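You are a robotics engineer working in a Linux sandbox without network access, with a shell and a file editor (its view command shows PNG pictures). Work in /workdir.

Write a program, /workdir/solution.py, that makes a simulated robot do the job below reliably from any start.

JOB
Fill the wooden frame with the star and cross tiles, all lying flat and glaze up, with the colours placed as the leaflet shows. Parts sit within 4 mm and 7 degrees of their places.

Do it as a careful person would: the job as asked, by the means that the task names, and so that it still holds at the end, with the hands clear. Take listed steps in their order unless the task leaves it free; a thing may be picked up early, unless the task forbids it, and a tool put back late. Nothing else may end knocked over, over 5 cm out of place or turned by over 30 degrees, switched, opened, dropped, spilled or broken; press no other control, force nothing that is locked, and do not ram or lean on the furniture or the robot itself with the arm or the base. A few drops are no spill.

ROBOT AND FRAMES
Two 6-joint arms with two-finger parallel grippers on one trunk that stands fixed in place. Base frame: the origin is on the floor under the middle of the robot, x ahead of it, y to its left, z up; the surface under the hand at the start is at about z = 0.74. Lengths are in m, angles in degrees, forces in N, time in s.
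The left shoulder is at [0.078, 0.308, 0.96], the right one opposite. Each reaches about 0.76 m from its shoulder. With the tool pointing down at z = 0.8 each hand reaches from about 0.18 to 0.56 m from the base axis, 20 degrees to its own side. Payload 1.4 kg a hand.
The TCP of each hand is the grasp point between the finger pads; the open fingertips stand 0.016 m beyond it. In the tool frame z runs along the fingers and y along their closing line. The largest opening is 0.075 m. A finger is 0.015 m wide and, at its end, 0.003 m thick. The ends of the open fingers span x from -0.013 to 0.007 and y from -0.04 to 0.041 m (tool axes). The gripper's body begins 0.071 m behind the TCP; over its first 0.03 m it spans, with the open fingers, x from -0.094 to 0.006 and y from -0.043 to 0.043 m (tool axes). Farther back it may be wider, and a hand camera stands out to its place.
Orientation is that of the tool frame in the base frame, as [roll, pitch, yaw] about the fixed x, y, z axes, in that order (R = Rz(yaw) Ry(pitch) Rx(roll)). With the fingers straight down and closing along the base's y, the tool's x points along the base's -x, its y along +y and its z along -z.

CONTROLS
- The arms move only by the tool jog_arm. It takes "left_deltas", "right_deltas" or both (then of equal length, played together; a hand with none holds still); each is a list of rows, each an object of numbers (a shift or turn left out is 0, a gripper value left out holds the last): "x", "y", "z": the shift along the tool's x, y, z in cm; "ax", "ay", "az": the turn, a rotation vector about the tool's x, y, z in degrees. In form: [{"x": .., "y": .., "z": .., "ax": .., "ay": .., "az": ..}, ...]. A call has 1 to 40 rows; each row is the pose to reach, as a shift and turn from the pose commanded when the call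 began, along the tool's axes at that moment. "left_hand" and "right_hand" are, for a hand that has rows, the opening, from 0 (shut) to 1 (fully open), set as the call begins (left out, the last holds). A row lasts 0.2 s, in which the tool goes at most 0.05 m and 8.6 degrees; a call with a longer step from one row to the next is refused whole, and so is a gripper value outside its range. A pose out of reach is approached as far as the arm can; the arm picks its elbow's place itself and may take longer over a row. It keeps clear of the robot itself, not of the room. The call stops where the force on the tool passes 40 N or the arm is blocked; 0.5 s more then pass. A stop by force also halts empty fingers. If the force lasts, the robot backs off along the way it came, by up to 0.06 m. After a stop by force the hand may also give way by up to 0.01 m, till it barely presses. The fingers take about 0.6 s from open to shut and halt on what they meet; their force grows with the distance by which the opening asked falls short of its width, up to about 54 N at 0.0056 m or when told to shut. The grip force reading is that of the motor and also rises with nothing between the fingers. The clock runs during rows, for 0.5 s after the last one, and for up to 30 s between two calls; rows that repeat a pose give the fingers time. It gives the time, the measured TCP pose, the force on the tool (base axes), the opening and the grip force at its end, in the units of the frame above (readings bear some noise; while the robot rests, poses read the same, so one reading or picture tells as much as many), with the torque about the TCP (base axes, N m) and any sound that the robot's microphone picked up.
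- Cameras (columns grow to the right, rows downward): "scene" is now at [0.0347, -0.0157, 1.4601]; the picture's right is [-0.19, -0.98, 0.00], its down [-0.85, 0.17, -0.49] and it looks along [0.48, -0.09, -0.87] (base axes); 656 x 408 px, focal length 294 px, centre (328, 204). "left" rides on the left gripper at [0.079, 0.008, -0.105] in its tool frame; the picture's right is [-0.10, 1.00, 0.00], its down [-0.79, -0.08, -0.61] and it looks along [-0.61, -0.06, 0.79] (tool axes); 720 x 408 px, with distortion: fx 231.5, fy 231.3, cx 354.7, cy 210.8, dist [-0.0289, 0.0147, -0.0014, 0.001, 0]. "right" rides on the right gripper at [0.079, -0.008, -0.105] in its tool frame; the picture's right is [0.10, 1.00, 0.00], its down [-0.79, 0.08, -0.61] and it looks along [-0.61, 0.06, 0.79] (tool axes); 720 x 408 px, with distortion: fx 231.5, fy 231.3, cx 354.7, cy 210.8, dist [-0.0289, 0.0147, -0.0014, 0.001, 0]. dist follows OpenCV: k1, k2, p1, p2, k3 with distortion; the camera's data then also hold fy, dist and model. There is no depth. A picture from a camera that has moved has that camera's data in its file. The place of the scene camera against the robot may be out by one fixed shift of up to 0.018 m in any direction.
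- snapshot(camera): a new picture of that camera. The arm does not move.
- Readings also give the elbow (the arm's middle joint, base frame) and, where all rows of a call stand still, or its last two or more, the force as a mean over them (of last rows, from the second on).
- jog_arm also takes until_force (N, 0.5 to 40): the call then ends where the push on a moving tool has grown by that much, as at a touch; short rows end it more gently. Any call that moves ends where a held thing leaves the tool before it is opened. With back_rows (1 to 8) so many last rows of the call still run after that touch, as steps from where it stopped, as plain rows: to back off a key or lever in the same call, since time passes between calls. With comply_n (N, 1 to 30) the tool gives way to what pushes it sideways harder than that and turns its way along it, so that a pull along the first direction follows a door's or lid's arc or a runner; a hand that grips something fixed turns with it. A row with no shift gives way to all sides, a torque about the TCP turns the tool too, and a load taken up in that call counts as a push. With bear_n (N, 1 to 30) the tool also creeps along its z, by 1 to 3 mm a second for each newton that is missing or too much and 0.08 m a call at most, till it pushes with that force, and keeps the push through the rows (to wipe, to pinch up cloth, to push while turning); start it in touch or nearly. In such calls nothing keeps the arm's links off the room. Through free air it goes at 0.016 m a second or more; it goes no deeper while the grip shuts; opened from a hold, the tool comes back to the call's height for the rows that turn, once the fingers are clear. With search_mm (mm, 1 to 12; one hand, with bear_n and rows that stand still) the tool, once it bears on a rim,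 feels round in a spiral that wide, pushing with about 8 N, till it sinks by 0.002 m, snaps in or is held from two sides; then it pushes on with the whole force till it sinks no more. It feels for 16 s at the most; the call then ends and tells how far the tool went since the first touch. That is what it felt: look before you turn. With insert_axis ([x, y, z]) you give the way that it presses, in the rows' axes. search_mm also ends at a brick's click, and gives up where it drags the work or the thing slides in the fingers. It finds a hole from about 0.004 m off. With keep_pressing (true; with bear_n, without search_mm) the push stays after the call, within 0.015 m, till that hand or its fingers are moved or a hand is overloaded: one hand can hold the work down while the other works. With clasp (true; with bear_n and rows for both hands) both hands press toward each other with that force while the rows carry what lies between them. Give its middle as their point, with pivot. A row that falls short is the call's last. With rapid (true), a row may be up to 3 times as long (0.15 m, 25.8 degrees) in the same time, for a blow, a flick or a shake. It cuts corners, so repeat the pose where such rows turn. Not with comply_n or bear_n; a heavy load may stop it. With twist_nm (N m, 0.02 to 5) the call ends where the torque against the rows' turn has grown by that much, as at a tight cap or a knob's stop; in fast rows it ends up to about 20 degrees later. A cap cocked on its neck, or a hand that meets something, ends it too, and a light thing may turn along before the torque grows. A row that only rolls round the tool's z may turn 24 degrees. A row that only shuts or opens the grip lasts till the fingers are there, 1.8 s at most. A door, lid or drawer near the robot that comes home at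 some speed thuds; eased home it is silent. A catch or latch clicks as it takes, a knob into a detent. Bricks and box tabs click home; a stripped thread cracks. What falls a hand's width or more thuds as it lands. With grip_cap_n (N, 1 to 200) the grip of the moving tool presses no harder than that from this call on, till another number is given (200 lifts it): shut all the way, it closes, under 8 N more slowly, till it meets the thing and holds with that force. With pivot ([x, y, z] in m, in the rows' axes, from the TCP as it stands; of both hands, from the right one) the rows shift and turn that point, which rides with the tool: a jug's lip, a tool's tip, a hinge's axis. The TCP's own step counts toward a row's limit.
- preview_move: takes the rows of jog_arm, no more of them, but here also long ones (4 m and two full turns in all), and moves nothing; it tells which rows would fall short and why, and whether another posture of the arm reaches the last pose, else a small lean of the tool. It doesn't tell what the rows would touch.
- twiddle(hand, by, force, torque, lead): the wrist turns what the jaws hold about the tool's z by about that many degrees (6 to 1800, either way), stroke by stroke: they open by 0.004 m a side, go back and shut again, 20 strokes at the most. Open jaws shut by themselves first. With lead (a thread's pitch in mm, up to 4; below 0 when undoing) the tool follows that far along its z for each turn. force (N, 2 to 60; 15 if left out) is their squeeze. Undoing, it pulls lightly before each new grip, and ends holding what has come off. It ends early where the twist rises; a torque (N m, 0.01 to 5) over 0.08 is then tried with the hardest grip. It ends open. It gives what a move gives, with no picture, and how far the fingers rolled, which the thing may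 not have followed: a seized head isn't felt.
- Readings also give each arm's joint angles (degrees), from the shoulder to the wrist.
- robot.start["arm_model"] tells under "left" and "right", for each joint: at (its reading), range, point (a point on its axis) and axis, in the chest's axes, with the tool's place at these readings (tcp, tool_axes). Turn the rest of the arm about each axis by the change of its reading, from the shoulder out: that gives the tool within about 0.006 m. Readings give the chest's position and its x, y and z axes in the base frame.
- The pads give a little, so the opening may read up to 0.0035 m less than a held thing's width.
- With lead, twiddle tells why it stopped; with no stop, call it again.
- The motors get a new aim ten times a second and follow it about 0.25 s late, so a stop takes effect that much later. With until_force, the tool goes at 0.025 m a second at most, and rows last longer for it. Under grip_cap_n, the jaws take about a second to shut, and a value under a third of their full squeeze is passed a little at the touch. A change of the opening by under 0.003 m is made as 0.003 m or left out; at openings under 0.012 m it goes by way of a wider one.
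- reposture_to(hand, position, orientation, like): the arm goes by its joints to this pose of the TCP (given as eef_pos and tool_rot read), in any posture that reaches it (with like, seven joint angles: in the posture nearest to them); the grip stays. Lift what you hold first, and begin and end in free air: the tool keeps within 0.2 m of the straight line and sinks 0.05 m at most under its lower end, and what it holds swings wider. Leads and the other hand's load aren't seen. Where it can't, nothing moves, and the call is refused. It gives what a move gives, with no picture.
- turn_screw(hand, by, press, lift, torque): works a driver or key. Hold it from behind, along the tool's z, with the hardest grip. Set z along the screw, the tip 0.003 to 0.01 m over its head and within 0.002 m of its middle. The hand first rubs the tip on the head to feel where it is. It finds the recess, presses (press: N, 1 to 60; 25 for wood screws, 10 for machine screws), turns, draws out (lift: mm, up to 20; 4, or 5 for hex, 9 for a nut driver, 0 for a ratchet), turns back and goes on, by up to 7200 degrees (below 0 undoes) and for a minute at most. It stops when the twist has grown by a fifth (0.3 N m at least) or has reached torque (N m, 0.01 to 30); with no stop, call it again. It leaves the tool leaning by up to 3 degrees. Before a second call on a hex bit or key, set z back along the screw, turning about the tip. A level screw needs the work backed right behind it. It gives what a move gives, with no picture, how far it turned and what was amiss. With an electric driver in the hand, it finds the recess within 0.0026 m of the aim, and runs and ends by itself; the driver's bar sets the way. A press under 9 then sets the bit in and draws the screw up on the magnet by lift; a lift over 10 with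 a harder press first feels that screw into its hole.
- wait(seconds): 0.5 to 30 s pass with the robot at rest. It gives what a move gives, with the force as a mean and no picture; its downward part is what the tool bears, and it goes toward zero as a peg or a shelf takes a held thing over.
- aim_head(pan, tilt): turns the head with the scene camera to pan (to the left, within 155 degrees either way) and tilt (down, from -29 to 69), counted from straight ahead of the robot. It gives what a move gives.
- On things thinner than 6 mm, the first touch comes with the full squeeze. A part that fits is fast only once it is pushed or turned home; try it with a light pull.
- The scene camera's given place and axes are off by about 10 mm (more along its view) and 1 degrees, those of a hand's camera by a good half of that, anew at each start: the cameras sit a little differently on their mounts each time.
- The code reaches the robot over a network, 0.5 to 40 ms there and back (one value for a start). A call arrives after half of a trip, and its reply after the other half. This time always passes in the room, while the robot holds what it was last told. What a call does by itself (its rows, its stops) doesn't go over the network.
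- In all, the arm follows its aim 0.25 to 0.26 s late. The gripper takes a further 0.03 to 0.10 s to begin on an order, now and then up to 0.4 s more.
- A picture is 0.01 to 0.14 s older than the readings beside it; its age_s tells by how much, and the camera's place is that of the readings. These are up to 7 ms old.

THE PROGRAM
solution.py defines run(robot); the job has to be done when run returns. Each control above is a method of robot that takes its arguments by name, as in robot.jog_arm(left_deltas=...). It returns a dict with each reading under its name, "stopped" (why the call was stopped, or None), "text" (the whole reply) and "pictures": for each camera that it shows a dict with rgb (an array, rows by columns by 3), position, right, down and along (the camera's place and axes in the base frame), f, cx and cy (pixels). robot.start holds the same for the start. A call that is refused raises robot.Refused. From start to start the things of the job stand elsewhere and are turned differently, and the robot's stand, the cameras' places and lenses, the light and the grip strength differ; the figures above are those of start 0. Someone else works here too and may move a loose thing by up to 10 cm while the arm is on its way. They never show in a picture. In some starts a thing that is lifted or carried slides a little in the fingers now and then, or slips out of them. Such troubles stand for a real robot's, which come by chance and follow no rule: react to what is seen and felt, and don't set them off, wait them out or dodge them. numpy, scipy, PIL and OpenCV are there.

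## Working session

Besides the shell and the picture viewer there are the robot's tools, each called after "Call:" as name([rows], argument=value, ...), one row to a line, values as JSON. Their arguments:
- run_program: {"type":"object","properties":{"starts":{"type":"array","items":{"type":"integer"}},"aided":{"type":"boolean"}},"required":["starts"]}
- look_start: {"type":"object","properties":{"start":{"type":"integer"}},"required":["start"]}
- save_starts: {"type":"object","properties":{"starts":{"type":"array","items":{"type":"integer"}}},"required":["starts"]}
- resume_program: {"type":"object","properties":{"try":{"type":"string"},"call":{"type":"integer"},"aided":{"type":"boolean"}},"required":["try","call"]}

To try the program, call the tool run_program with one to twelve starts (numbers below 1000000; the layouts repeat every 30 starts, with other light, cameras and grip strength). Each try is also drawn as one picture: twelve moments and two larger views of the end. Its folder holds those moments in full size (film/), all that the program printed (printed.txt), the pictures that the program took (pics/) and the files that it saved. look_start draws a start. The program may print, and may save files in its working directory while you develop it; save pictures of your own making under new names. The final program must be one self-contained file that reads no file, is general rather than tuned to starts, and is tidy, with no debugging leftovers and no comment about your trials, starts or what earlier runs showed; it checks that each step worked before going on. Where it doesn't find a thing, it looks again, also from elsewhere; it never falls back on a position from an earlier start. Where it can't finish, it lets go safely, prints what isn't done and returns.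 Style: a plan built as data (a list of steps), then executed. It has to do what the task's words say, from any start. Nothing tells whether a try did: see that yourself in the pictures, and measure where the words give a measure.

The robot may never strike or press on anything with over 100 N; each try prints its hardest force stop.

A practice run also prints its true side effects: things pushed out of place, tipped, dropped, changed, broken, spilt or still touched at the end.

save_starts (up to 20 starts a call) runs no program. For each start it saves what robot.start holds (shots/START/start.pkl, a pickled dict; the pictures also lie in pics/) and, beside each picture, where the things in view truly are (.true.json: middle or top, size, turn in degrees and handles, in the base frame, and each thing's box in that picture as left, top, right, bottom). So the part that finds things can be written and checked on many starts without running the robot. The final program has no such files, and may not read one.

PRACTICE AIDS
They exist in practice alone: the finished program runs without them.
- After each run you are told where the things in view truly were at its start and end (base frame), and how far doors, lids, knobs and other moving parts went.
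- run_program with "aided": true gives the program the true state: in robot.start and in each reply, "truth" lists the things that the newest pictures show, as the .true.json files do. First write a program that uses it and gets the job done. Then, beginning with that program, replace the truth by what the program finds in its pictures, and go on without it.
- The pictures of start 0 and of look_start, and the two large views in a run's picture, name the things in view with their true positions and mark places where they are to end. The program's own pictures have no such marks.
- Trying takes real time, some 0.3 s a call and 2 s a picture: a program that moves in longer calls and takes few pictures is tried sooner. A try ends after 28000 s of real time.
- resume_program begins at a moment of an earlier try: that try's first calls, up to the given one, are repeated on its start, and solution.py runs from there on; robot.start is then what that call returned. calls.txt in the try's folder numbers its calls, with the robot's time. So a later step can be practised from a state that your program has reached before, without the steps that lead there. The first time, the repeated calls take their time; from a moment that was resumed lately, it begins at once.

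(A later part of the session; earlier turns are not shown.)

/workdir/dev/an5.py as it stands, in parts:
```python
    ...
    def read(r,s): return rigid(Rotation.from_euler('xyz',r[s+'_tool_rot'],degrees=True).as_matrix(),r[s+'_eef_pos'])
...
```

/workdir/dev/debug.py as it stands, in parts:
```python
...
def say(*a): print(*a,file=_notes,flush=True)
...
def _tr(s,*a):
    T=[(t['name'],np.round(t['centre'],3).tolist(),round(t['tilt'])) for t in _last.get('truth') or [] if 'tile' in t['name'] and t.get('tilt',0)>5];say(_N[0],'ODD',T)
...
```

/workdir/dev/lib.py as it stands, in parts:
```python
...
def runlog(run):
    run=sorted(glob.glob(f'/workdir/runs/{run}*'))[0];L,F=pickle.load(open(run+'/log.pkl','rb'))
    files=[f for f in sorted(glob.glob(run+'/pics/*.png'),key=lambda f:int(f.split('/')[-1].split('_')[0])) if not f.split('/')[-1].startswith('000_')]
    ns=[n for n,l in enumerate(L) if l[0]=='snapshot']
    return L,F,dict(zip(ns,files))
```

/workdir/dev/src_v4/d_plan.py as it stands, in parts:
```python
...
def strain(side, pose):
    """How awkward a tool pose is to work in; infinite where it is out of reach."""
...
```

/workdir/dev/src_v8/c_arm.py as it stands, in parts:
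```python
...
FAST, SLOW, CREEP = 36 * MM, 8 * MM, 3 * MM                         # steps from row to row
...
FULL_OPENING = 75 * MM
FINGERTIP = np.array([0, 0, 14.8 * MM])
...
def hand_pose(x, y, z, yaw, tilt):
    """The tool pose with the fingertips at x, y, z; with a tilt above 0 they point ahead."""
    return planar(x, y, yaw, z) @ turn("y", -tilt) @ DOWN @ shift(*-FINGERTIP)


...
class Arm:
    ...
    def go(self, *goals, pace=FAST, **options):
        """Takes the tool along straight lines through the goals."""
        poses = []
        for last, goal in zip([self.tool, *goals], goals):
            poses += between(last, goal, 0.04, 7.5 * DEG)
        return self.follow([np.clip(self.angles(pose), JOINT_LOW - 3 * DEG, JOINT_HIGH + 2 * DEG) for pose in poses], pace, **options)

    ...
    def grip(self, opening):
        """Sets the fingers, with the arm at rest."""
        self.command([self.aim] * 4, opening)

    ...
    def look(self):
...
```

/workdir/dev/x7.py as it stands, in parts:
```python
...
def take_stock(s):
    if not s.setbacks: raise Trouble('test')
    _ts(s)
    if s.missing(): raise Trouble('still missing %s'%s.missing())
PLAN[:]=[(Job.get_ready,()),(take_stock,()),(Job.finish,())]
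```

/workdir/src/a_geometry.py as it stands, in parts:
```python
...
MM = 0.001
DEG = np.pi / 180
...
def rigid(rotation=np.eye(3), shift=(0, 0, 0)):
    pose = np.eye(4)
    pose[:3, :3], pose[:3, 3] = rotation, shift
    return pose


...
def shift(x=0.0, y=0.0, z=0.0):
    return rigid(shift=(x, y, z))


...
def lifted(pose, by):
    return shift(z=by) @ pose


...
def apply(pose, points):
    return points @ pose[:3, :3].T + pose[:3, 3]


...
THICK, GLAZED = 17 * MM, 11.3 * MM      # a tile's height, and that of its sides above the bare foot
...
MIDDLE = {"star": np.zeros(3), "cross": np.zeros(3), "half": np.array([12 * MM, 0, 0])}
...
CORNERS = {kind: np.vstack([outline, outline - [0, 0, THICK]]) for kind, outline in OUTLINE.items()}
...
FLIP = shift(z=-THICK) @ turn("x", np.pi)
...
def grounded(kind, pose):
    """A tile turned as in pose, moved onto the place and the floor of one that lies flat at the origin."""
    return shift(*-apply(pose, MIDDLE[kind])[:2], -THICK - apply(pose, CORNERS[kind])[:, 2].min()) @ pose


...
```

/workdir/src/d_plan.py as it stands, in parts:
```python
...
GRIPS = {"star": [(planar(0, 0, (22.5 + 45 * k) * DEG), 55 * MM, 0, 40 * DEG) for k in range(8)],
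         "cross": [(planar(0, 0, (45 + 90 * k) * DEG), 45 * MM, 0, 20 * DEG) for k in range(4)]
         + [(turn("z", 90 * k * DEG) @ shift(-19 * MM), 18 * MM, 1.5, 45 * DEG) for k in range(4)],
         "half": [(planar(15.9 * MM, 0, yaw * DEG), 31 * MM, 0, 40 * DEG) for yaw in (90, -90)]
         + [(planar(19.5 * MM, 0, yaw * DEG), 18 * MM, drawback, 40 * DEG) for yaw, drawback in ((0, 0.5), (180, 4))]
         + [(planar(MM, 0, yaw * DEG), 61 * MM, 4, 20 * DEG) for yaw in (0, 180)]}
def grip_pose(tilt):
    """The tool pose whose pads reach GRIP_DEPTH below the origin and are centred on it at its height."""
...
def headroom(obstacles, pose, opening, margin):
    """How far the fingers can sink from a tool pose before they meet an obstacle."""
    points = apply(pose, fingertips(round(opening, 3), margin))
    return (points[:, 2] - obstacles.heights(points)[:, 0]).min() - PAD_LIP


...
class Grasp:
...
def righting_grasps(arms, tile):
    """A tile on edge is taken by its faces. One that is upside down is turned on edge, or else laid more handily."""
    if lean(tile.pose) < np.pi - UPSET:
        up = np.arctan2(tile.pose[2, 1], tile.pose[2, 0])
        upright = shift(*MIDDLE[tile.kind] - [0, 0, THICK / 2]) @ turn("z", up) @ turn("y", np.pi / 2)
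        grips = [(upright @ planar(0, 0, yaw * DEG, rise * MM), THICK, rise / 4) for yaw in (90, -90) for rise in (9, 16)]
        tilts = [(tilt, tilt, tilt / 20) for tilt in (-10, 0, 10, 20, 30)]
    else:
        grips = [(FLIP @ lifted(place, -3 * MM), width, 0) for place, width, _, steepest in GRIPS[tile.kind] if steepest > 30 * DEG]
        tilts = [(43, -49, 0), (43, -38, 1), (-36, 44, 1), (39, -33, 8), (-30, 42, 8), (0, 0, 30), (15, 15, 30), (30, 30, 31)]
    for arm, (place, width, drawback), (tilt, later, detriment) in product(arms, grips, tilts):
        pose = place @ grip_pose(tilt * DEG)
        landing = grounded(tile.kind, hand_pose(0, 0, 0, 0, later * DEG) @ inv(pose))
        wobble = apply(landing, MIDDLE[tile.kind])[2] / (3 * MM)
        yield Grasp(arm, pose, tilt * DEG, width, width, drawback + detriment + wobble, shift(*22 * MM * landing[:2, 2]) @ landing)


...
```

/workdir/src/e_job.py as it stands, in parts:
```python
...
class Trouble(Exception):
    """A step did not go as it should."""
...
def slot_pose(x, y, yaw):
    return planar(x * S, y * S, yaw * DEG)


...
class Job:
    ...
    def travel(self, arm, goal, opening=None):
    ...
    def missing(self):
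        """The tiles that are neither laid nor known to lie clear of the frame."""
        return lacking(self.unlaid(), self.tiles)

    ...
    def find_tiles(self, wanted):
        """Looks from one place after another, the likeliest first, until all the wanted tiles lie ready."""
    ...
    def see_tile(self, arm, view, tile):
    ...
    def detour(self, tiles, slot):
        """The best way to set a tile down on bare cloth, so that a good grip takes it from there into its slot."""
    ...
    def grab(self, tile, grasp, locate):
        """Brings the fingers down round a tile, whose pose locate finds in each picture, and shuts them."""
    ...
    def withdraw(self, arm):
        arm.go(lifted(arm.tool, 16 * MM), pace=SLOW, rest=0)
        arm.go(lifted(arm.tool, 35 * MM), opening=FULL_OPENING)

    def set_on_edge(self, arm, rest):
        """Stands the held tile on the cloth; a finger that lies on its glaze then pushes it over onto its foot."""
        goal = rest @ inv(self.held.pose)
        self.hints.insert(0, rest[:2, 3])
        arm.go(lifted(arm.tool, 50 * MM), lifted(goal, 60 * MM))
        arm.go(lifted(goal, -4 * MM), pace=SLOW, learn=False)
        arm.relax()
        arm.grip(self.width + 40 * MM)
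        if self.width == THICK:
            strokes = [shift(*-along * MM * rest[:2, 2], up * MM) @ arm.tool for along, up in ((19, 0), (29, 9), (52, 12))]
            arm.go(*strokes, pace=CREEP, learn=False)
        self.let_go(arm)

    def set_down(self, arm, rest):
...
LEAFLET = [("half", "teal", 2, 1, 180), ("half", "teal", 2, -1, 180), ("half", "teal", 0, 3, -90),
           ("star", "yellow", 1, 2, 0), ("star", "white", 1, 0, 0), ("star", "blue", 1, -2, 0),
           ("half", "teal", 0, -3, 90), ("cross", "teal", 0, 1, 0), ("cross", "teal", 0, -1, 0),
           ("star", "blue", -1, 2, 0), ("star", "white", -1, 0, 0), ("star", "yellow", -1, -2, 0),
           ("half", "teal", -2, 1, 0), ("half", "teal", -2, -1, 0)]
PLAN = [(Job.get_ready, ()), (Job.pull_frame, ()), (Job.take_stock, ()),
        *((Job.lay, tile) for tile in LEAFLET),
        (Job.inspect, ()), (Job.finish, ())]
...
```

View /workdir/runs/029_start82/film.png

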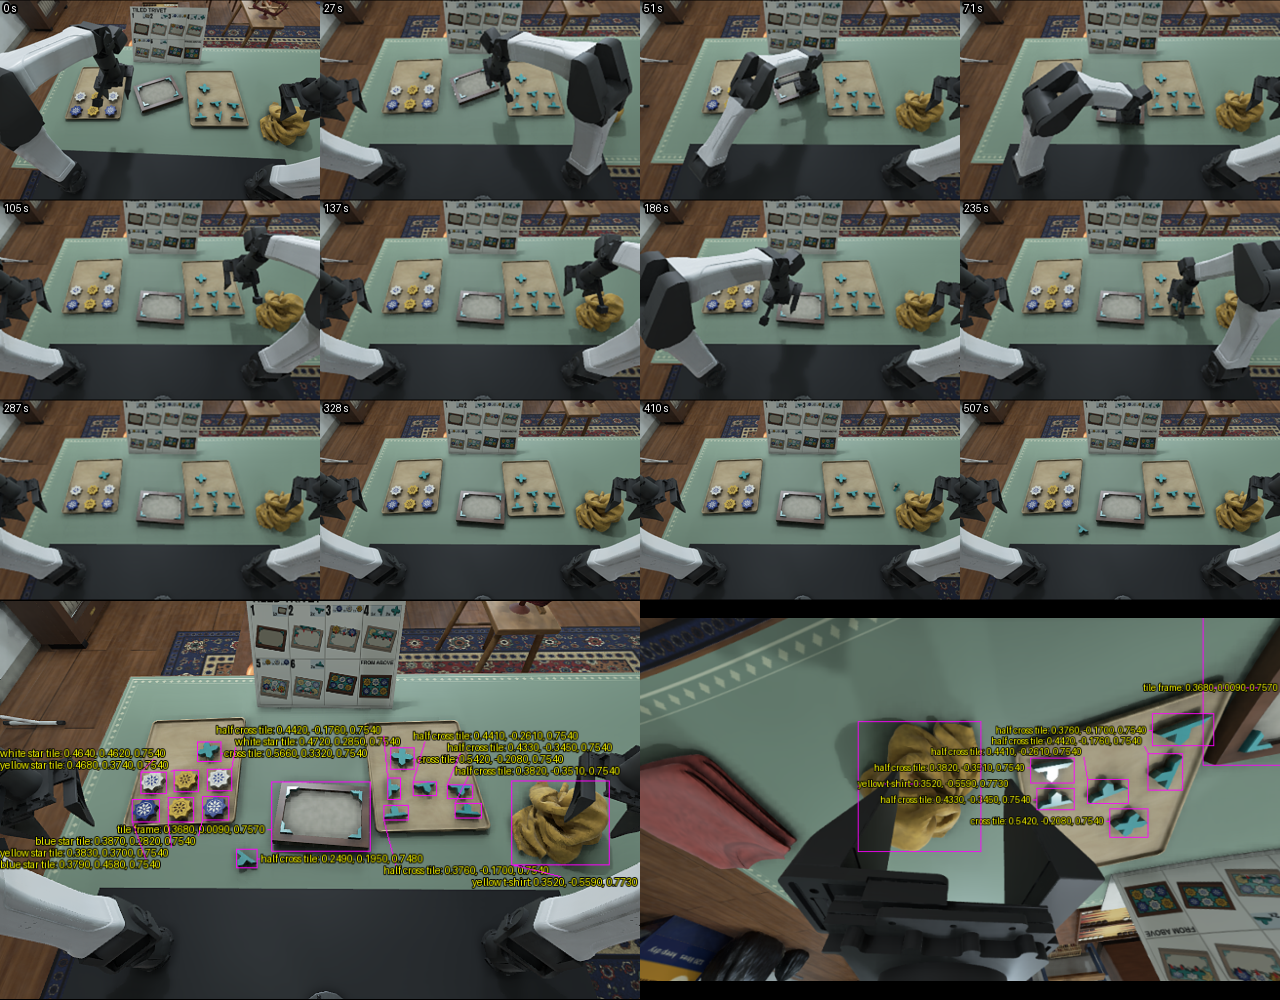

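```bash
cd /workdir && cat > dev/t47.py <<'E'
exec(open('/workdir/dev/lib.py').read())
run,a,b=sys.argv[1],int(sys.argv[2]),int(sys.argv[3]);L,F,P=runlog(run)
for n in range(a,b+1):
    name,kw,d=L[n];side='left' if 'left_deltas' in kw or kw.get('hand')=='left' or kw.get('camera')=='left' else 'right'
    if side+'_eef_pos' not in d: print(n,name);continue
    p=rigid(Rotation.from_euler('xyz',d[side+'_tool_rot'],degrees=True).as_matrix(),d[side+'_eef_pos'])
    T=[(np.round(np.array(t['centre'])*1e3).tolist(),round(t['tilt']),round(t['yaw'])) for t in d.get('truth') or [] if 'tile' in t['name'] and 'frame' not in t['name'] and norm(np.array(t['centre'])-p[:3,3])<.09]
    print(n,name,side,(apply(p,FINGERTIP)*1e3).round(),'y',p[:3,1].round(2),'op %.0f'%(d[side+'_opening']*1e3),np.round(d[side+'_ft_force']),T)
E
python3 dev/t47.py 029 57 68; python3 dev/t47.py 029 96 107
```

```text
57 snapshot
58 jog_arm right [ 376. -259.  757.] y [ 0.15  0.99 -0.07] op 16 [-1. -0.  3.] [([376.0, -257.0, 762.0], 88, -8), ([441.0, -261.0, 754.0], 0, 102)]
59 jog_arm right [ 376. -260.  786.] y [ 0.15  0.99 -0.06] op 16 [ 0.  1. -1.] [([376.0, -257.0, 791.0], 89, -9), ([441.0, -261.0, 754.0], 0, 102)]
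60 jog_arm right [ 490. -507.  804.] y [ 0.49  0.87 -0.05] op 16 [-3.  1.  0.] [([487.0, -512.0, 809.0], 89, -29)]
61 jog_arm right [ 493. -506.  752.] y [ 0.49  0.87 -0.05] op 16 [ 0. -1.  6.] [([490.0, -513.0, 757.0], 89, -29)]
62 jog_arm right [ 493. -507.  752.] y [ 0.49  0.87 -0.05] op 16 [-0. -0.  2.] [([490.0, -513.0, 757.0], 89, -29)]
63 jog_arm right [ 493. -507.  752.] y [ 0.49  0.87 -0.05] op 57 [-2.  0. -0.] [([490.0, -513.0, 755.0], 90, -29)]
64 jog_arm right [ 518. -465.  764.] y [ 0.49  0.87 -0.07] op 57 [-3.  0.  2.] [([503.0, -492.0, 756.0], 52, -32)]
65 jog_arm right [ 518. -465.  764.] y [ 0.49  0.87 -0.07] op 64 [-3.  1.  1.] [([501.0, -494.0, 756.0], 62, -32)]
66 jog_arm right [ 516. -465.  776.] y [ 0.49  0.87 -0.07] op 64 [ 0. -0. -1.] [([497.0, -501.0, 755.0], 90, -32)]
67 jog_arm right [ 515. -466.  811.] y [ 0.49  0.87 -0.07] op 75 [-1.  1. -1.] [([497.0, -501.0, 755.0], 90, -32)]
68 jog_arm right [ 514. -465.  810.] y [ 0.49  0.87 -0.07] op 75 [ 1. -1. -0.] [([497.0, -501.0, 755.0], 90, -32)]
96 jog_arm right [ 501. -496.  751.] y [ 0.55  0.83 -0.05] op 16 [-0.  0.  2.] [([497.0, -501.0, 755.0], 90, -32)]
97 jog_arm right [ 500. -496.  777.] y [ 0.55  0.83 -0.04] op 16 [-0. -0. -2.] [([495.0, -500.0, 780.0], 90, -33)]
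98 jog_arm right [282. 168. 804.] y [-0.87  0.5  -0.03] op 16 [-1. -4. -1.] [([276.0, 178.0, 805.0], 89, 60)]
99 jog_arm right [282. 169. 755.] y [-0.86  0.5  -0.04] op 16 [-0. -2.  9.] [([276.0, 178.0, 756.0], 89, 60)]
100 jog_arm right [282. 169. 755.] y [-0.86  0.5  -0.04] op 16 [1. 0. 2.] [([276.0, 178.0, 756.0], 89, 60)]
101 jog_arm right [282. 169. 755.] y [-0.86  0.5  -0.04] op 57 [0. 0. 0.] [([277.0, 178.0, 755.0], 90, 60)]
102 jog_arm right [241. 195. 770.] y [-0.86  0.5  -0.04] op 57 [-1. -2.  1.] [([249.0, 195.0, 749.0], 0, 57)]
103 reposture_to right [241. 195. 771.] y [-0.86  0.5  -0.04] op 57 [-0.  1. -0.] [([249.0, 195.0, 748.0], 0, 57)]
104 jog_arm right [241. 195. 771.] y [-0.86  0.5  -0.04] op 64 [-1.  1.  0.] [([249.0, 195.0, 748.0], 0, 57)]
105 jog_arm right [241. 194. 784.] y [-0.86  0.5  -0.04] op 64 [ 1.  0. -1.] [([249.0, 195.0, 748.0], 0, 57)]
106 jog_arm right [241. 193. 818.] y [-0.86  0.5  -0.04] op 75 [ 0. -1. -1.] [([249.0, 195.0, 748.0], 0, 57)]
107 jog_arm right [241. 192. 818.] y [-0.86  0.5  -0.04] op 75 [0. 0. 0.] [([249.0, 195.0, 748.0], 0, 57)]
```

```bash
cd /workdir && python3 - <<'E'
p='src/e_job.py';s=open(p).read()
s=s.replace("arm.grip(self.width + 40 * MM)","arm.grip(self.width + 24 * MM)").replace("((19, 0), (29, 9), (52, 12))","((11, 0), (21, 9), (66, 12))")
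open(p,'w').write(s)
p='src/d_plan.py';s=open(p).read()
s=s.replace("shift(*22 * MM * landing[:2, 2])","shift(*28 * MM * landing[:2, 2])")
open(p,'w').write(s)
E
cat > dev/x8.py <<'E'

# ---- test of righting: tiles are first stood on edge or turned over, then sought and righted
_inj=np.random.default_rng();_todo=['half','cross','star'];_inj.shuffle(_todo)
def _upset(s,kind):
    global pickups
    tiles=[t for t in s.tiles if t.kind==kind];_p=pickups
    def mine(arms,tile,obstacles):
        fake=replace(tile,pose=tile.pose@FLIP)
        for g in _p(arms,fake,obstacles):
            pose=FLIP@g.pose;landing=g.landing@inv(FLIP)
            if abs(landing[2,2])<.5 and (kind!='half' or abs(pose[0,1])<.5): yield replace(g,pose=pose,landing=landing)
    def mine(arms,tile,obstacles):
        for arm,(place,width,_,steepest),(tilt,later) in product(arms,GRIPS[kind],[(43,-49),(43,-38),(-36,44)]):
            if steepest<30*DEG: continue
            pose=lifted(place,-3*MM)@grip_pose(tilt*DEG);landing=grounded(kind,hand_pose(0,0,0,0,later*DEG)@inv(pose));op=min(width+14*MM,FULL_OPENING)
            cost=arm.strain(tile.pose@pose)+apply(landing,MIDDLE[kind])[2]/(3*MM)
            if cost<np.inf and min(headroom(obstacles,tile.pose@pose,gap,2*MM) for gap in (op,width+3*MM))>0: yield Grasp(arm,pose,tilt*DEG,width,op,cost,landing)
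    pickups=mine
    try: cost,tile,grasp,rest=s.detour(tiles,slot_pose(*[e for e in LEAFLET if e[0]==kind][0][2:]))
    finally: pickups=_p
    if cost==np.inf: say(_N[0],'INJECT none',kind);return
    arm=grasp.arm;s.rest=rest;over=_inj.uniform()<.7;say(_N[0],'INJECT',kind,'over' if over else 'edge')
    s.travel(arm,lifted(tile.pose@grasp.pose,55*MM),FULL_OPENING);s.see_tile(arm,arm.look(),tile);s.grab(tile,grasp,s.see_tile)
    arm.go(lifted(arm.tool,28*MM),pace=SLOW,rest=0);s.set_down(arm,rest)
    if over:
        n=rest[:2,2]/norm(rest[:2,2]);c=apply(rest,MIDDLE[kind]-[0,0,THICK/2]);top=apply(rest,CORNERS[kind])[:,2].max();yaw=np.arctan2(n[1],n[0])
        hands=[hand_pose(*(c[:2]-.03*n),top-9*MM,yaw+k*np.pi/2,t*DEG) for k in range(4) for t in (0,15,30)]
        cost,arm,h=min(((a.strain(h)+a.strain(shift(*.07*n)@h),a,h) for a in s.arms for h in hands),key=first)
        s.travel(arm,lifted(h,.05),3*MM);arm.go(h,pace=SLOW);arm.go(shift(*.07*n)@h,pace=CREEP,learn=False);s.withdraw(arm);_tr(s)
def mess(s):
    if _todo: _upset(s,_todo.pop())
def tidy(s):
    if not s.setbacks: raise Trouble('test')
    s.find_tiles(LEAFLET)
    if s.missing(): raise Trouble('still missing %s'%s.missing())
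PLAN[:]=[(Job.get_ready,()),(Job.pull_frame,()),(Job.take_stock,()),*[(mess,()),(tidy,())]*3,(Job.finish,())]
E
./build.sh dev/x8.py
```

```text
(no output)
```

Call:
run_program(starts=[0,1,2,3], aided=true)

```text
start 0: the program ran to its end; ended at 960 s after 525 calls; force stops 0; side effects: none; picture: runs/030_start0/film.png
truly, at the start (base frame, m): tile frame middle [0.462, -0.073, 0.757], turned -75.0 degrees; blue star tile middle [0.384, 0.134, 0.754], turned -91.0 degrees; yellow star tile middle [0.47, 0.22, 0.754], turned -65.0 degrees; cross tile middle [0.565, 0.172, 0.754], turned -71.0 degrees; yellow star tile middle [0.385, 0.222, 0.754], turned -52.0 degrees; white star tile middle [0.469, 0.132, 0.754], turned -39.0 degrees; white star tile middle [0.472, 0.309, 0.754], turned -78.0 degrees; blue star tile middle [0.387, 0.31, 0.754], turned -26.0 degrees; half cross tile middle [0.396, -0.322, 0.754], turned -83.0 degrees; cross tile middle [0.562, -0.359, 0.754], turned -98.0 degrees; half cross tile middle [0.404, -0.502, 0.754], turned -96.0 degrees; half cross tile middle [0.399, -0.408, 0.754], turned -18.0 degrees; half cross tile middle [0.455, -0.497, 0.754], turned 87.0 degrees; half cross tile middle [0.461, -0.412, 0.754], turned 102.0 degrees; half cross tile middle [0.462, -0.327, 0.754], turned 177.0 degrees; right tile tray middle [0.522, -0.407, 0.747], turned -88.0 degrees
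truly, at the end (base frame, m): tile frame middle [0.367, -0.049, 0.757], turned -97.0 degrees; blue star tile middle [0.384, 0.134, 0.754], turned -91.0 degrees; yellow star tile middle [0.47, 0.22, 0.754], turned -65.0 degrees; cross tile middle [0.565, 0.172, 0.754], turned -71.0 degrees; yellow star tile middle [0.385, 0.222, 0.754], turned -52.0 degrees; white star tile middle [0.469, 0.132, 0.754], turned -39.0 degrees; white star tile middle [0.472, 0.309, 0.754], turned -78.0 degrees; blue star tile middle [0.387, 0.31, 0.754], turned -26.0 degrees; half cross tile middle [0.396, -0.322, 0.754], turned -83.0 degrees; cross tile middle [0.562, -0.359, 0.754], turned -98.0 degrees; half cross tile middle [0.404, -0.502, 0.754], turned -96.0 degrees; half cross tile middle [0.399, -0.408, 0.754], turned -18.0 degrees; half cross tile middle [0.384, -0.188, 0.755], turned 150.0 degrees; half cross tile middle [0.461, -0.412, 0.754], turned 102.0 degrees; half cross tile middle [0.462, -0.327, 0.754], turned 177.0 degrees; yellow t-shirt middle [0.351, -0.709, 0.773], its own corners (two of the hem, then the upper outer ends) [[0.287, -0.704, 0.741], [0.325, -0.714, 0.741], [0.376, -0.802, 0.741], [0.301, -0.63, 0.741]], the middle of its top edge [0.448, -0.725, 0.741], 22% lying open
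Setback in tidy(): test
Setback in mess(): the arm was stopped on its way
Setback in tidy(): test
Setback in tidy(): a tile had fallen over, and has been turned
Setback in tidy(): it found no way there; nothing moved
Setback in tidy(): the frame is not in sight
Setback in tidy(): still missing Counter({('half', 'teal'): 1})
Setback in tidy(): the tile is not where it was
Setback in tidy(): a fallen tile cannot be taken
Setback in tidy(): the tile is not where it was
Setback in tidy(): the tile is not where it was
Setback in tidy(): the fingers did not get down to their place
Setback in tidy(): the tile is not where it was
Setback in tidy(): the tile is not where it was
Not done: stopped at tidy(); tiles not laid: [('half', 'teal', 2, 1, 180), ('half', 'teal', 2, -1, 180), ('half', 'teal', 0, 3, -90), ('star', 'yellow', 1, 2, 0), ('star', 'white', 1, 0, 0), ('star', 'blue', 1, -2, 0), ('half', 'teal', 0, -3, 90), ('cross', 'teal', 0, 1, 0), ('cross', 'teal', 0, -1, 0), ('star', 'blue', -1, 2, 0), ('star', 'white', -1, 0, 0), ('star', 'yellow', -1, -2, 0), ('half', 'teal', -2, 1, 0), ('half', 'teal', -2, -1, 0)]

start 1: the program ran to its end; ended at 368 s after 212 calls; force stops 0; side effects: none; picture: runs/030_start1/film.png
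truly, at the start (base frame, m): tile frame middle [0.453, -0.017, 0.757], turned -104.0 degrees; blue star tile middle [0.386, 0.251, 0.754], turned -92.0 degrees; yellow star tile middle [0.475, 0.335, 0.754], turned -66.0 degrees; cross tile middle [0.569, 0.285, 0.754], turned -72.0 degrees; yellow star tile middle [0.39, 0.339, 0.754], turned -53.0 degrees; white star tile middle [0.471, 0.247, 0.754], turned -40.0 degrees; white star tile middle [0.478, 0.424, 0.754], turned -79.0 degrees; blue star tile middle [0.393, 0.427, 0.754], turned -27.0 degrees; half cross tile middle [0.408, -0.218, 0.754], turned -85.0 degrees; cross tile middle [0.572, -0.262, 0.754], turned -100.0 degrees; half cross tile middle [0.408, -0.399, 0.754], turned -98.0 degrees; half cross tile middle [0.407, -0.304, 0.754], turned -20.0 degrees; half cross tile middle [0.459, -0.395, 0.754], turned 85.0 degrees; half cross tile middle [0.469, -0.311, 0.754], turned 100.0 degrees; half cross tile middle [0.474, -0.226, 0.754], turned 175.0 degrees; right tile tray middle [0.53, -0.308, 0.747], turned -90.0 degrees
truly, at the end (base frame, m): tile frame middle [0.343, 0.002, 0.757], turned -97.0 degrees; blue star tile middle [0.386, 0.251, 0.754], turned -92.0 degrees; yellow star tile middle [0.232, 0.475, 0.749], turned -128.0 degrees; cross tile middle [0.252, 0.315, 0.748], turned 48.0 degrees; yellow star tile middle [0.39, 0.339, 0.754], turned -53.0 degrees; white star tile middle [0.471, 0.247, 0.754], turned -40.0 degrees; white star tile middle [0.478, 0.424, 0.754], turned -79.0 degrees; blue star tile middle [0.393, 0.427, 0.754], turned -27.0 degrees; half cross tile middle [0.408, -0.218, 0.754], turned -85.0 degrees; cross tile middle [0.572, -0.262, 0.754], turned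 -100.0 degrees; half cross tile middle [0.408, -0.399, 0.754], turned -98.0 degrees; half cross tile middle [0.407, -0.304, 0.754], turned -20.0 degrees; half cross tile middle [0.459, -0.395, 0.754], turned 85.0 degrees; half cross tile middle [0.469, -0.311, 0.754], turned 100.0 degrees; half cross tile middle [0.474, -0.226, 0.754], turned 175.0 degrees; yellow t-shirt middle [0.351, -0.609, 0.773], its own corners (two of the hem, then the upper outer ends) [[0.287, -0.604, 0.741], [0.325, -0.614, 0.741], [0.376, -0.702, 0.741], [0.301, -0.53, 0.741]], the middle of its top edge [0.448, -0.625, 0.741], 22% lying open
Setback in tidy(): test
Setback in tidy(): a tile had fallen over, and has been turned
Setback in mess(): the tile is not where it was
Setback in mess(): the arm was stopped on its way
Setback in tidy(): test
Setback in tidy(): test

start 2: the program ran to its end; ended at 1581 s after 635 calls; force stops 0; side effects: none; picture: runs/030_start2/film.png
truly, at the start (base frame, m): tile frame middle [0.542, -0.117, 0.757], turned -98.0 degrees; blue star tile middle [0.463, 0.119, 0.754], turned -87.0 degrees; yellow star tile middle [0.543, 0.212, 0.754], turned -61.0 degrees; cross tile middle [0.642, 0.171, 0.754], turned -67.0 degrees; yellow star tile middle [0.458, 0.207, 0.754], turned -48.0 degrees; white star tile middle [0.548, 0.124, 0.754], turned -35.0 degrees; white star tile middle [0.538, 0.3, 0.754], turned -74.0 degrees; blue star tile middle [0.453, 0.295, 0.754], turned -22.0 degrees; half cross tile middle [0.44, -0.32, 0.754], turned -85.0 degrees; cross tile middle [0.604, -0.364, 0.754], turned -100.0 degrees; half cross tile middle [0.439, -0.501, 0.754], turned -98.0 degrees; half cross tile middle [0.439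, -0.406, 0.754], turned -20.0 degrees; half cross tile middle [0.491, -0.497, 0.754], turned 85.0 degrees; half cross tile middle [0.501, -0.413, 0.754], turned 100.0 degrees; half cross tile middle [0.506, -0.328, 0.754], turned 175.0 degrees; yellow t-shirt middle [0.401, -0.709, 0.773], its own corners (two of the hem, then the upper outer ends) [[0.337, -0.704, 0.741], [0.375, -0.714, 0.741], [0.426, -0.802, 0.741], [0.351, -0.63, 0.741]], the middle of its top edge [0.498, -0.725, 0.741], 22% lying open
truly, at the end (base frame, m): tile frame middle [0.36, -0.062, 0.757], turned -99.0 degrees; blue star tile middle [0.464, 0.119, 0.754], turned -87.0 degrees; yellow star tile middle [0.543, 0.212, 0.754], turned -61.0 degrees; cross tile middle [0.708, 0.176, 0.754], turned -68.0 degrees; yellow star tile middle [0.458, 0.207, 0.754], turned -48.0 degrees; white star tile middle [0.547, 0.135, 0.754], turned -34.0 degrees; white star tile middle [0.538, 0.3, 0.754], turned -74.0 degrees; blue star tile middle [0.453, 0.295, 0.754], turned -22.0 degrees; half cross tile middle [0.44, -0.32, 0.754], turned -85.0 degrees; cross tile middle [0.285, -0.445, 0.748], turned 45.0 degrees; half cross tile middle [0.439, -0.501, 0.754], turned -98.0 degrees; half cross tile middle [0.439, -0.406, 0.754], turned -20.0 degrees; half cross tile middle [0.292, -0.249, 0.748], turned 174.0 degrees; half cross tile middle [0.501, -0.413, 0.754], turned 100.0 degrees; half cross tile middle [0.506, -0.328, 0.754], turned 175.0 degrees; yellow t-shirt middle [0.401, -0.709, 0.773], its own corners (two of the hem, then the upper outer ends) [[0.337, -0.704, 0.741], [0.375, -0.714, 0.741], [0.426, -0.802, 0.741], [0.351, -0.63, 0.741]], the middle of its top edge [0.498, -0.725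, 0.741], 22% lying open
Setback in pull_frame(): the frame is not in the hand
Setback in tidy(): test
Setback in tidy(): a tile had fallen over, and has been turned
Setback in tidy(): test
Setback in tidy(): the tile is not where it was
Setback in tidy(): the tile is not in the hand
Setback in tidy(): the tile is not in the hand
Setback in tidy(): the tile is not where it was
Setback in tidy(): a fallen tile cannot be taken
Setback in tidy(): still missing Counter({('half', 'teal'): 1})
Setback in tidy(): a fallen tile cannot be taken
Setback in tidy(): the tile is not where it was
Setback in tidy(): a fallen tile cannot be taken
Setback in tidy(): the tile is out of reach
Setback in tidy(): a fallen tile cannot be taken
Not done: stopped at tidy(); tiles not laid: [('half', 'teal', 2, 1, 180), ('half', 'teal', 2, -1, 180), ('half', 'teal', 0, 3, -90), ('star', 'yellow', 1, 2, 0), ('star', 'white', 1, 0, 0), ('star', 'blue', 1, -2, 0), ('half', 'teal', 0, -3, 90), ('cross', 'teal', 0, 1, 0), ('cross', 'teal', 0, -1, 0), ('star', 'blue', -1, 2, 0), ('star', 'white', -1, 0, 0), ('star', 'yellow', -1, -2, 0), ('half', 'teal', -2, 1, 0), ('half', 'teal', -2, -1, 0)]

start 3: the program ran to its end; ended at 319 s after 179 calls; force stops 0; side effects: none; picture: runs/030_start3/film.png
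truly, at the start (base frame, m): tile frame middle [0.498, 0.039, 0.757], turned -103.0 degrees; blue star tile middle [0.405, 0.242, 0.754], turned -90.0 degrees; yellow star tile middle [0.49, 0.33, 0.754], turned -64.0 degrees; cross tile middle [0.586, 0.283, 0.754], turned -70.0 degrees; yellow star tile middle [0.405, 0.33, 0.754], turned -51.0 degrees; white star tile middle [0.49, 0.242, 0.754], turned -38.0 degrees; white star tile middle [0.49, 0.418, 0.754], turned -77.0 degrees; blue star tile middle [0.405, 0.418, 0.754], turned -25.0 degrees; half cross tile middle [0.389, -0.202, 0.754], turned -84.0 degrees; cross tile middle [0.553, -0.243, 0.754], turned -99.0 degrees; half cross tile middle [0.391, -0.382, 0.754], turned -97.0 degrees; half cross tile middle [0.39, -0.288, 0.754], turned -19.0 degrees; half cross tile middle [0.442, -0.378, 0.754], turned 86.0 degrees; half cross tile middle [0.451, -0.294, 0.754], turned 101.0 degrees; half cross tile middle [0.455, -0.209, 0.754], turned 176.0 degrees; right tile tray middle [0.512, -0.29, 0.747], turned -89.0 degrees
truly, at the end (base frame, m): tile frame middle [0.358, 0.009, 0.757], turned -97.0 degrees; blue star tile middle [0.405, 0.242, 0.754], turned -90.0 degrees; yellow star tile middle [0.49, 0.33, 0.754], turned -64.0 degrees; cross tile middle [0.586, 0.283, 0.754], turned -70.0 degrees; yellow star tile middle [0.405, 0.33, 0.754], turned -51.0 degrees; white star tile middle [0.49, 0.242, 0.754], turned -38.0 degrees; white star tile middle [0.49, 0.418, 0.754], turned -77.0 degrees; blue star tile middle [0.405, 0.418, 0.754], turned -25.0 degrees; half cross tile middle [0.389, -0.202, 0.754], turned -84.0 degrees; cross tile middle [0.229, -0.131, 0.748], turned -115.0 degrees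; half cross tile middle [0.394, -0.384, 0.754], turned -98.0 degrees; half cross tile middle [0.39, -0.288, 0.754], turned -19.0 degrees; half cross tile middle [0.27, -0.289, 0.748], turned -123.0 degrees; half cross tile middle [0.452, -0.294, 0.754], turned 101.0 degrees; half cross tile middle [0.455, -0.209, 0.754], turned 176.0 degrees; yellow t-shirt middle [0.351, -0.609, 0.773], its own corners (two of the hem, then the upper outer ends) [[0.287, -0.604, 0.741], [0.325, -0.614, 0.741], [0.376, -0.702, 0.741], [0.301, -0.53, 0.741]], the middle of its top edge [0.448, -0.625, 0.741], 22% lying open
Setback in tidy(): test
Setback in tidy(): test
Setback in tidy(): a tile had fallen over, and has been turned
Setback in tidy(): test
```

```bash
cd /workdir && for s in 0 1 2 3; do echo "== $s"; grep -E "INJECT|ODD|TROUBLE|RESCUE|!!!|GRAB|DETOUR|SET DOWN|SHOVE" runs/030_start$s/notes.txt | cut -c1-140; done
```

```text
== 0
82 DETOUR inf
82 INJECT none star
84 DETOUR 6.1
84 INJECT half over
87 GRAB right half teal (477 -503 761.3 176.7) tilt 43 w 18 op 32 cost -0.9
103 SET DOWN (262 -479 742.2 -150.0)
103 ODD []
110 ODD [('half cross tile', [0.248, -0.473, 0.755], 90)]
113 !!! None ["left hand out of reach, approached as far as the arm can: row 21 (row 21: the arm would meet the robot's body; short by 0.01 
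114 TROUBLE in travel the arm was stopped on its way sc 0.57
119 !!! None ["left hand out of reach, approached as far as the arm can: row 2 (row 2: the arm would meet the robot's body; short by 0.004 m
124 DETOUR inf
124 INJECT none cross
127 RESCUE half teal (263 -486 739.7 -147.4) err [  7.1 -17.9   0.5] tilt 89 true 90
132 DETOUR 9.7
135 GRAB right half teal (262 -487 739.6 99.3) tilt -10 w 17 op 37 cost 0.1
141 SET DOWN (516 -134 739.5 120.0)
141 ODD [('half cross tile', [0.247, -0.473, 0.783], 90)]
142 !!! None ['right hand out of reach, approached as far as the arm can: row 24 (row 24: the arm would meet the other arm; short by 0.006 m
145 !!! None ['right hand out of reach, approached as far as the arm can: row 22 (row 22: the arm would meet the other arm; short by 0.002 m
152 ODD [('half cross tile', [0.384, -0.188, 0.755], 90)]
152 TROUBLE in rescue a tile had fallen over, and has been turned sc 0.75
167 !!! None ['right hand out of reach, approached as far as the arm can: row 6 (row 6: the arm would meet the other arm; short by 0.003 m a
168 TROUBLE in travel the arm was stopped on its way sc 0.25
179 !!! None ['right hand out of reach, approached as far as the arm can: row 7 (row 7: the arm would meet the other arm; short by 0.024 m a
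180 !!! REFUSED reposture_to it found no way there; nothing moved
185 !!! None ['right hand out of reach, approached as far as the arm can: row 4 (row 4: the arm would meet the other arm; short by 0.014 m a
188 !!! None ["left hand out of reach, approached as far as the arm can: row 3 (row 3: the arm would meet the robot's body; short by 0.019 m
189 TROUBLE in travel the arm was stopped on its way sc 0.37
190 !!! None ["left hand out of reach, approached as far as the arm can: row 1 (row 1: the arm would meet the robot's body; short by 0.004 m
197 !!! None ["left hand out of reach, approached as far as the arm can: row 1 (row 1: the arm would meet the robot's body; short by 0.022 m
198 TROUBLE in travel the arm was stopped on its way sc 0.32
199 !!! None ["left hand out of reach, approached as far as the arm can: row 1 (row 1: the arm would meet the robot's body; short by 0.013 m
206 !!! None ["left hand out of reach, approached as far as the arm can: row 3 (row 3: the arm would meet the robot's body; short by 0.016 m
207 TROUBLE in travel the arm was stopped on its way sc 0.44
208 !!! None ["left hand out of reach, approached as far as the arm can: row 2 (row 2: the arm would meet the robot's body; short by 0.005 m
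215 !!! None ["left hand out of reach, approached as far as the arm can: row 3 (row 3: the arm would meet the robot's body; short by 0.019 m
216 TROUBLE in travel the arm was stopped on its way sc 0.40
217 !!! None ["left hand out of reach, approached as far as the arm can: row 2 (row 2: the arm would meet the robot's body; short by 0.023 m
218 TROUBLE in travel the arm was stopped on its way sc 0.40
219 !!! None ["left hand out of reach, approached as far as the arm can: row 2 (row 2: the arm would meet the robot's body; short by 0.023 m
220 TROUBLE in travel the arm was stopped on its way sc 0.40
221 !!! None ["left hand out of reach, approached as far as the arm can: row 3 (row 3: the arm would meet the robot's body; short by 0.021 m
222 TROUBLE in travel the arm was stopped on its way sc 0.40
223 !!! None ["left hand out of reach, approached as far as the arm can: row 3 (row 3: the arm would meet the robot's body; short by 0.019 m
224 TROUBLE in travel the arm was stopped on its way sc 0.40
225 !!! None ["left hand out of reach, approached as far as the arm can: row 2 (row 2: the arm would meet the robot's body; short by 0.023 m
226 TROUBLE in travel the arm was stopped on its way sc 0.40
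227 !!! None ["left hand out of reach, approached as far as the arm can: row 1 (row 1: the arm would meet the robot's body; short by 0.004 m
228 TROUBLE in travel the arm was stopped on its way sc 0.40
229 !!! None ["left hand out of reach, approached as far as the arm can: row 1 (row 1: the arm would meet the robot's body; short by 0.004 m
230 TROUBLE in travel the arm was stopped on its way sc 0.40
231 !!! None ["left hand out of reach, approached as far as the arm can: row 3 (row 3: the arm would meet the robot's body; short by 0.018 m
232 TROUBLE in travel the arm was stopped on its way sc 0.40
233 !!! None ["left hand out of reach, approached as far as the arm can: row 2 (row 2: the arm would meet the robot's body; short by 0.004 m
245 RESCUE half teal (364 -187 769.5 -34.5) err [-4.0  7.2  3.7] tilt 86 true 90
246 !!! None ['right hand out of reach, approached as far as the arm can: row 2 (row 2: the arm would meet the other arm; short by 0.012 m a
255 TROUBLE in survey the frame is not in sight sc 0.25
257 !!! None ['right hand out of reach, approached as far as the arm can: row 2 (row 2: the arm would meet the other arm; short by 0.023 m a
258 TROUBLE in travel the arm was stopped on its way sc 0.25
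259 !!! None ['right hand out of reach, approached as far as the arm can: row 2 (row 2: the arm would meet the other arm; short by 0.005 m a
260 TROUBLE in travel the arm was stopped on its way sc 0.25
261 !!! None ['right hand out of reach, approached as far as the arm can: row 2 (row 2: the arm would meet the other arm; short by 0.022 m a
262 TROUBLE in travel the arm was stopped on its way sc 0.25
263 !!! None ['right hand out of reach, approached as far as the arm can: row 1 (row 1: the arm would meet the other arm; short by 0.025 m a
264 TROUBLE in travel the arm was stopped on its way sc 0.25
265 !!! None ['right hand out of reach, approached as far as the arm can: row 2 (row 2: the arm would meet the other arm; short by 0.012 m a
266 TROUBLE in travel the arm was stopped on its way sc 0.25
267 !!! None ['right hand out of reach, approached as far as the arm can: row 2 (row 2: the arm would meet the other arm; short by 0.036 m a
268 TROUBLE in travel the arm was stopped on its way sc 0.25
269 !!! None ['right hand out of reach, approached as far as the arm can: row 2 (row 2: the arm would meet the other arm; short by 0.041 m a
270 TROUBLE in travel the arm was stopped on its way sc 0.25
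271 !!! None ['right hand out of reach, approached as far as the arm can: row 2 (row 2: the arm would meet the other arm; short by 0.029 m a
272 TROUBLE in travel the arm was stopped on its way sc 0.25
273 !!! None ['right hand out of reach, approached as far as the arm can: row 2 (row 2: the arm would meet the other arm; short by 0.014 m a
274 TROUBLE in travel the arm was stopped on its way sc 0.25
275 !!! None ['right hand out of reach, approached as far as the arm can: row 2 (row 2: the arm would meet the other arm; short by 0.039 m a
276 TROUBLE in travel the arm was stopped on its way sc 0.25
283 !!! None ['right hand out of reach, approached as far as the arm can: row 2 (row 2: the arm would meet the other arm; short by 0.028 m a
284 TROUBLE in travel the arm was stopped on its way sc 0.30
285 !!! None ['right hand out of reach, approached as far as the arm can: row 2 (row 2: the arm would meet the other arm; short by 0.041 m a
286 TROUBLE in travel the arm was stopped on its way sc 0.30
295 !!! None ["left hand out of reach, approached as far as the arm can: row 1 (row 1: the arm would meet the robot's body; short by 0.026 m
296 TROUBLE in travel the arm was stopped on its way sc 0.23
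297 !!! None ["left hand out of reach, approached as far as the arm can: row 1 (row 1: the arm would meet the robot's body; short by 0.009 m
298 TROUBLE in travel the arm was stopped on its way sc 0.23
299 !!! None ["left hand out of reach, approached as far as the arm can: row 1 (row 1: the arm would meet the robot's body; short by 0.029 m
306 !!! None ["left hand out of reach, approached as far as the arm can: row 2 (row 2: the arm would meet the robot's body; short by 0.027 m
307 TROUBLE in travel the arm was stopped on its way sc 0.17
308 !!! None ["left hand out of reach, approached as far as the arm can: row 3 (row 3: the arm would meet the robot's body; short by 0.016 m
309 TROUBLE in travel the arm was stopped on its way sc 0.17
310 !!! None ["left hand out of reach, approached as far as the arm can: row 2 (row 2: the arm would meet the robot's body; short by 0.02 m 
311 TROUBLE in travel the arm was stopped on its way sc 0.17
312 !!! None ["left hand out of reach, approached as far as the arm can: row 2 (row 2: the arm would meet the robot's body; short by 0.02 m 
313 TROUBLE in travel the arm was stopped on its way sc 0.17
314 !!! None ["left hand out of reach, approached as far as the arm can: row 2 (row 2: the arm would meet the robot's body; short by 0.019 m
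315 TROUBLE in travel the arm was stopped on its way sc 0.17
316 !!! None ["left hand out of reach, approached as far as the arm can: row 3 (row 3: the arm would meet the robot's body; short by 0.017 m
317 TROUBLE in travel the arm was stopped on its way sc 0.17
318 !!! None ["left hand out of reach, approached as far as the arm can: row 3 (row 3: the arm would meet the robot's body; short by 0.021 m
319 TROUBLE in travel the arm was stopped on its way sc 0.17
320 !!! None ["left hand out of reach, approached as far as the arm can: row 3 (row 3: the arm would meet the robot's body; short by 0.015 m
321 TROUBLE in travel the arm was stopped on its way sc 0.17
322 !!! None ["left hand out of reach, approached as far as the arm can: row 3 (row 3: the arm would meet the robot's body; short by 0.015 m
323 TROUBLE in travel the arm was stopped on its way sc 0.17
324 !!! None ["left hand out of reach, approached as far as the arm can: row 3 (row 3: the arm would meet the robot's body; short by 0.02 m 
325 TROUBLE in travel the arm was stopped on its way sc 0.17
330 !!! None ["left hand out of reach, approached as far as the arm can: row 3 (row 3: the arm would meet the robot's body; short by 0.015 m
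331 TROUBLE in travel the arm was stopped on its way sc 0.17
357 RESCUE half teal (489 511 764.8 -87.1) err [105.1 684.5  21.2] tilt 67 true 90
360 DETOUR 7.2
363 GRAB left half teal (489 510 765.4 -94.5) tilt 0 w 17 op 37 cost 0.7
377 TROUBLE in see_tile the tile is not where it was sc 0.34
383 RESCUE half teal (471 511 767.9 13.8) err [ 98.7 709.8   4.9] tilt 105 true 90
386 DETOUR inf
386 TROUBLE in rescue a fallen tile cannot be taken sc 0.42
389 RESCUE half teal (484 515 740.2 -128.6) err [ 98.1 708.9   2.0] tilt 98 true 90
392 DETOUR 10.5
395 GRAB left half teal (484 513 740.6 -179.7) tilt 0 w 17 op 37 cost 4.1
402 TROUBLE in see_tile the tile is not where it was sc 0.00
408 RESCUE half teal (487 510 761.9 7.2) err [112.6 708.1  -5.1] tilt 93 true 90
411 DETOUR 12.5
414 GRAB left half teal (489 511 760.8 3.7) tilt 10 w 17 op 26 cost 6.2
420 TROUBLE in see_tile the tile is not where it was sc 0.00
426 RESCUE half teal (493 511 767.0 179.0) err [100.4 707.7  -1.4] tilt 92 true 90
429 DETOUR 9.3
432 GRAB left half teal (492 511 768.1 -167.3) tilt 10 w 17 op 37 cost 2.9
474 TROUBLE in steer the fingers did not get down to their place sc 0.48
480 RESCUE half teal (488 505 766.2 18.6) err [113.5 705.1   0.9] tilt 100 true 90
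483 DETOUR 8.9
486 GRAB left half teal (490 505 766.2 18.3) tilt 10 w 17 op 31 cost 2.6
500 TROUBLE in see_tile the tile is not where it was sc 0.00
506 RESCUE half teal (533 508 766.5 -84.1) err [150.1 682.8  23.4] tilt 70 true 90
509 DETOUR 7.9
512 GRAB left half teal (534 510 766.4 -61.1) tilt 10 w 17 op 37 cost 1.5
520 TROUBLE in see_tile the tile is not where it was sc 0.00
== 1
96 DETOUR 11.6
96 INJECT cross edge
99 GRAB left cross teal (579 281 762.8 17.3) tilt 43 w 18 op 32 cost 4.9
113 SET DOWN (260 240 771.4 -90.0)
113 ODD []
120 ODD [('cross tile', [0.279, 0.227, 0.762], 90)]
126 RESCUE cross teal (286 230 762.4 -8.3) err [ 6.0 -5.5  0.5] tilt 90 true 90
129 DETOUR 10.2
132 GRAB left cross teal (286 229 761.2 -7.5) tilt -10 w 17 op 37 cost 4.1
138 SET DOWN (260 348 763.7 0.0)
138 ODD [('cross tile', [0.279, 0.227, 0.788], 89)]
146 ODD []
146 TROUBLE in rescue a tile had fallen over, and has been turned sc 0.72
155 DETOUR 6.2
155 INJECT half over
158 GRAB right half teal (483 -412 769.3 172.1) tilt 43 w 18 op 32 cost -0.9
164 TROUBLE in see_tile the tile is not where it was sc 0.37
171 DETOUR 11.4
171 INJECT star over
174 GRAB left star yellow (484 332 764.2 23.6) tilt 43 w 55 op 69 cost 4.9
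184 SET DOWN (260 440 771.3 9.3)
184 ODD []
191 ODD []
192 !!! None ["left hand out of reach, approached as far as the arm can: row 10 (row 10: the arm would meet the robot's body; short by 0.006
193 TROUBLE in travel the arm was stopped on its way sc 0.42
== 2
40 !!! stopped in row 5 (right hand): the held thing left the tool; the commanded pose is now the measured one []
40 !!! text ['stopped in row 5 (right hand): the held thing left the tool; the commanded pose is now the measured one']
41 TROUBLE in drag the frame is not in the hand sc 0.77
120 DETOUR 11.6
120 INJECT cross edge
123 GRAB right cross teal (618 -342 768.1 80.8) tilt 43 w 18 op 32 cost 4.8
133 SET DOWN (300 -320 771.4 180.0)
133 ODD []
140 ODD [('cross tile', [0.315, -0.346, 0.762], 90)]
146 RESCUE cross teal (329 -334 765.8 -3.6) err [13.3  4.0  3.9] tilt 90 true 90
149 DETOUR 9.5
152 GRAB right cross teal (328 -333 764.8 -2.6) tilt -10 w 17 op 37 cost 3.7
160 SET DOWN (300 -412 762.4 0.0)
160 ODD [('cross tile', [0.314, -0.346, 0.789], 90)]
168 ODD []
168 TROUBLE in rescue a tile had fallen over, and has been turned sc 0.63
177 DETOUR 6.0
177 INJECT half over
180 GRAB right half teal (531 -486 762.8 176.5) tilt 43 w 18 op 32 cost -0.9
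188 SET DOWN (300 -278 742.2 -90.0)
188 ODD []
195 ODD [('half cross tile', [0.289, -0.303, 0.755], 90)]
200 ODD [('half cross tile', [0.292, -0.249, 0.748], 180)]
314 RESCUE half teal (577 96 768.9 -158.8) err [ 60.2 427.7   1.4] tilt 73 true 0
317 DETOUR 10.2
320 GRAB left half teal (577 95 768.3 -158.0) tilt 20 w 17 op 37 cost 2.5
338 TROUBLE in see_tile the tile is not where it was sc 0.35
348 RESCUE star blue (550 103 773.8 -146.5) err [84.9 -7.4 18.1] tilt 78 true 0
351 DETOUR 13.7
354 GRAB left star blue (550 103 774.0 -151.9) tilt 20 w 17 op 37 cost 7.5
372 TROUBLE in rescue the tile is not in the hand sc 0.47
378 RESCUE half teal (473 43 769.0 172.7) err [176.4 266.7  10.9] tilt 95 true 180
381 DETOUR 9.7
384 GRAB left half teal (503 67 769.0 174.9) tilt 10 w 17 op 37 cost 2.2
394 TROUBLE in rescue the tile is not in the hand sc 0.70
416 RESCUE half teal (539 110 743.1 78.2) err [247.1 373.5   5.6] tilt 64 true 180
419 DETOUR 10.7
422 TROUBLE in see_tile the tile is not where it was sc 0.26
428 RESCUE half teal (506 174 751.4 -98.0) err [204.6 407.8  -0.7] tilt 55 true 180
431 DETOUR inf
431 TROUBLE in rescue a fallen tile cannot be taken sc 0.16
598 RESCUE half teal (580 162 754.5 -158.8) err [ 67.0 478.7 -11.6] tilt 97 true 0
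601 DETOUR inf
601 TROUBLE in rescue a fallen tile cannot be taken sc 0.32
606 RESCUE half teal (655 116 776.8 73.5) err [150.7 459.1  32.6] tilt 62 true 0
609 DETOUR 14.7
612 TROUBLE in see_tile the tile is not where it was sc 0.26
620 RESCUE half teal (739 161 754.2 6.3) err [250.9 490.6   1.7] tilt 157 true 0
623 DETOUR inf
623 TROUBLE in rescue a fallen tile cannot be taken sc 0.26
626 RESCUE half teal (756 207 757.9 -164.5) err [237.5 532.4  -8.6] tilt 17 true 0
629 DETOUR inf
629 SHOVE [347.9 305.1 -20.4] [-304.6 -282.0   61.0]
629 TROUBLE in shove the tile is out of reach sc 0.19
632 RESCUE half teal (744 194 769.2 -177.1) err [225.2 528.8   4.1] tilt 105 true 0
635 DETOUR inf
635 TROUBLE in rescue a fallen tile cannot be taken sc 0.26
== 3
88 DETOUR inf
88 INJECT none star
90 DETOUR 6.9
90 INJECT half edge
93 GRAB right half teal (460 -382 768.8 174.3) tilt 43 w 18 op 32 cost -0.8
103 SET DOWN (262 -399 742.2 -150.0)
103 ODD []
110 ODD [('half cross tile', [0.25, -0.402, 0.755], 90)]
116 RESCUE half teal (247 -409 751.1 -32.5) err [-10.2 -10.9  12.0] tilt 91 true 90
119 DETOUR 6.6
122 GRAB right half teal (247 -409 750.2 -12.2) tilt -10 w 17 op 37 cost 0.2
130 SET DOWN (236 -266 740.0 60.0)
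130 ODD [('half cross tile', [0.249, -0.402, 0.782], 88)]
138 ODD []
138 TROUBLE in rescue a tile had fallen over, and has been turned sc 0.78
147 DETOUR 11.7
147 INJECT cross over
150 GRAB right cross teal (554 -242 768.2 77.9) tilt 43 w 18 op 32 cost 4.8
160 SET DOWN (260 -160 771.4 30.0)
160 ODD []
167 ODD []
172 ODD []
```

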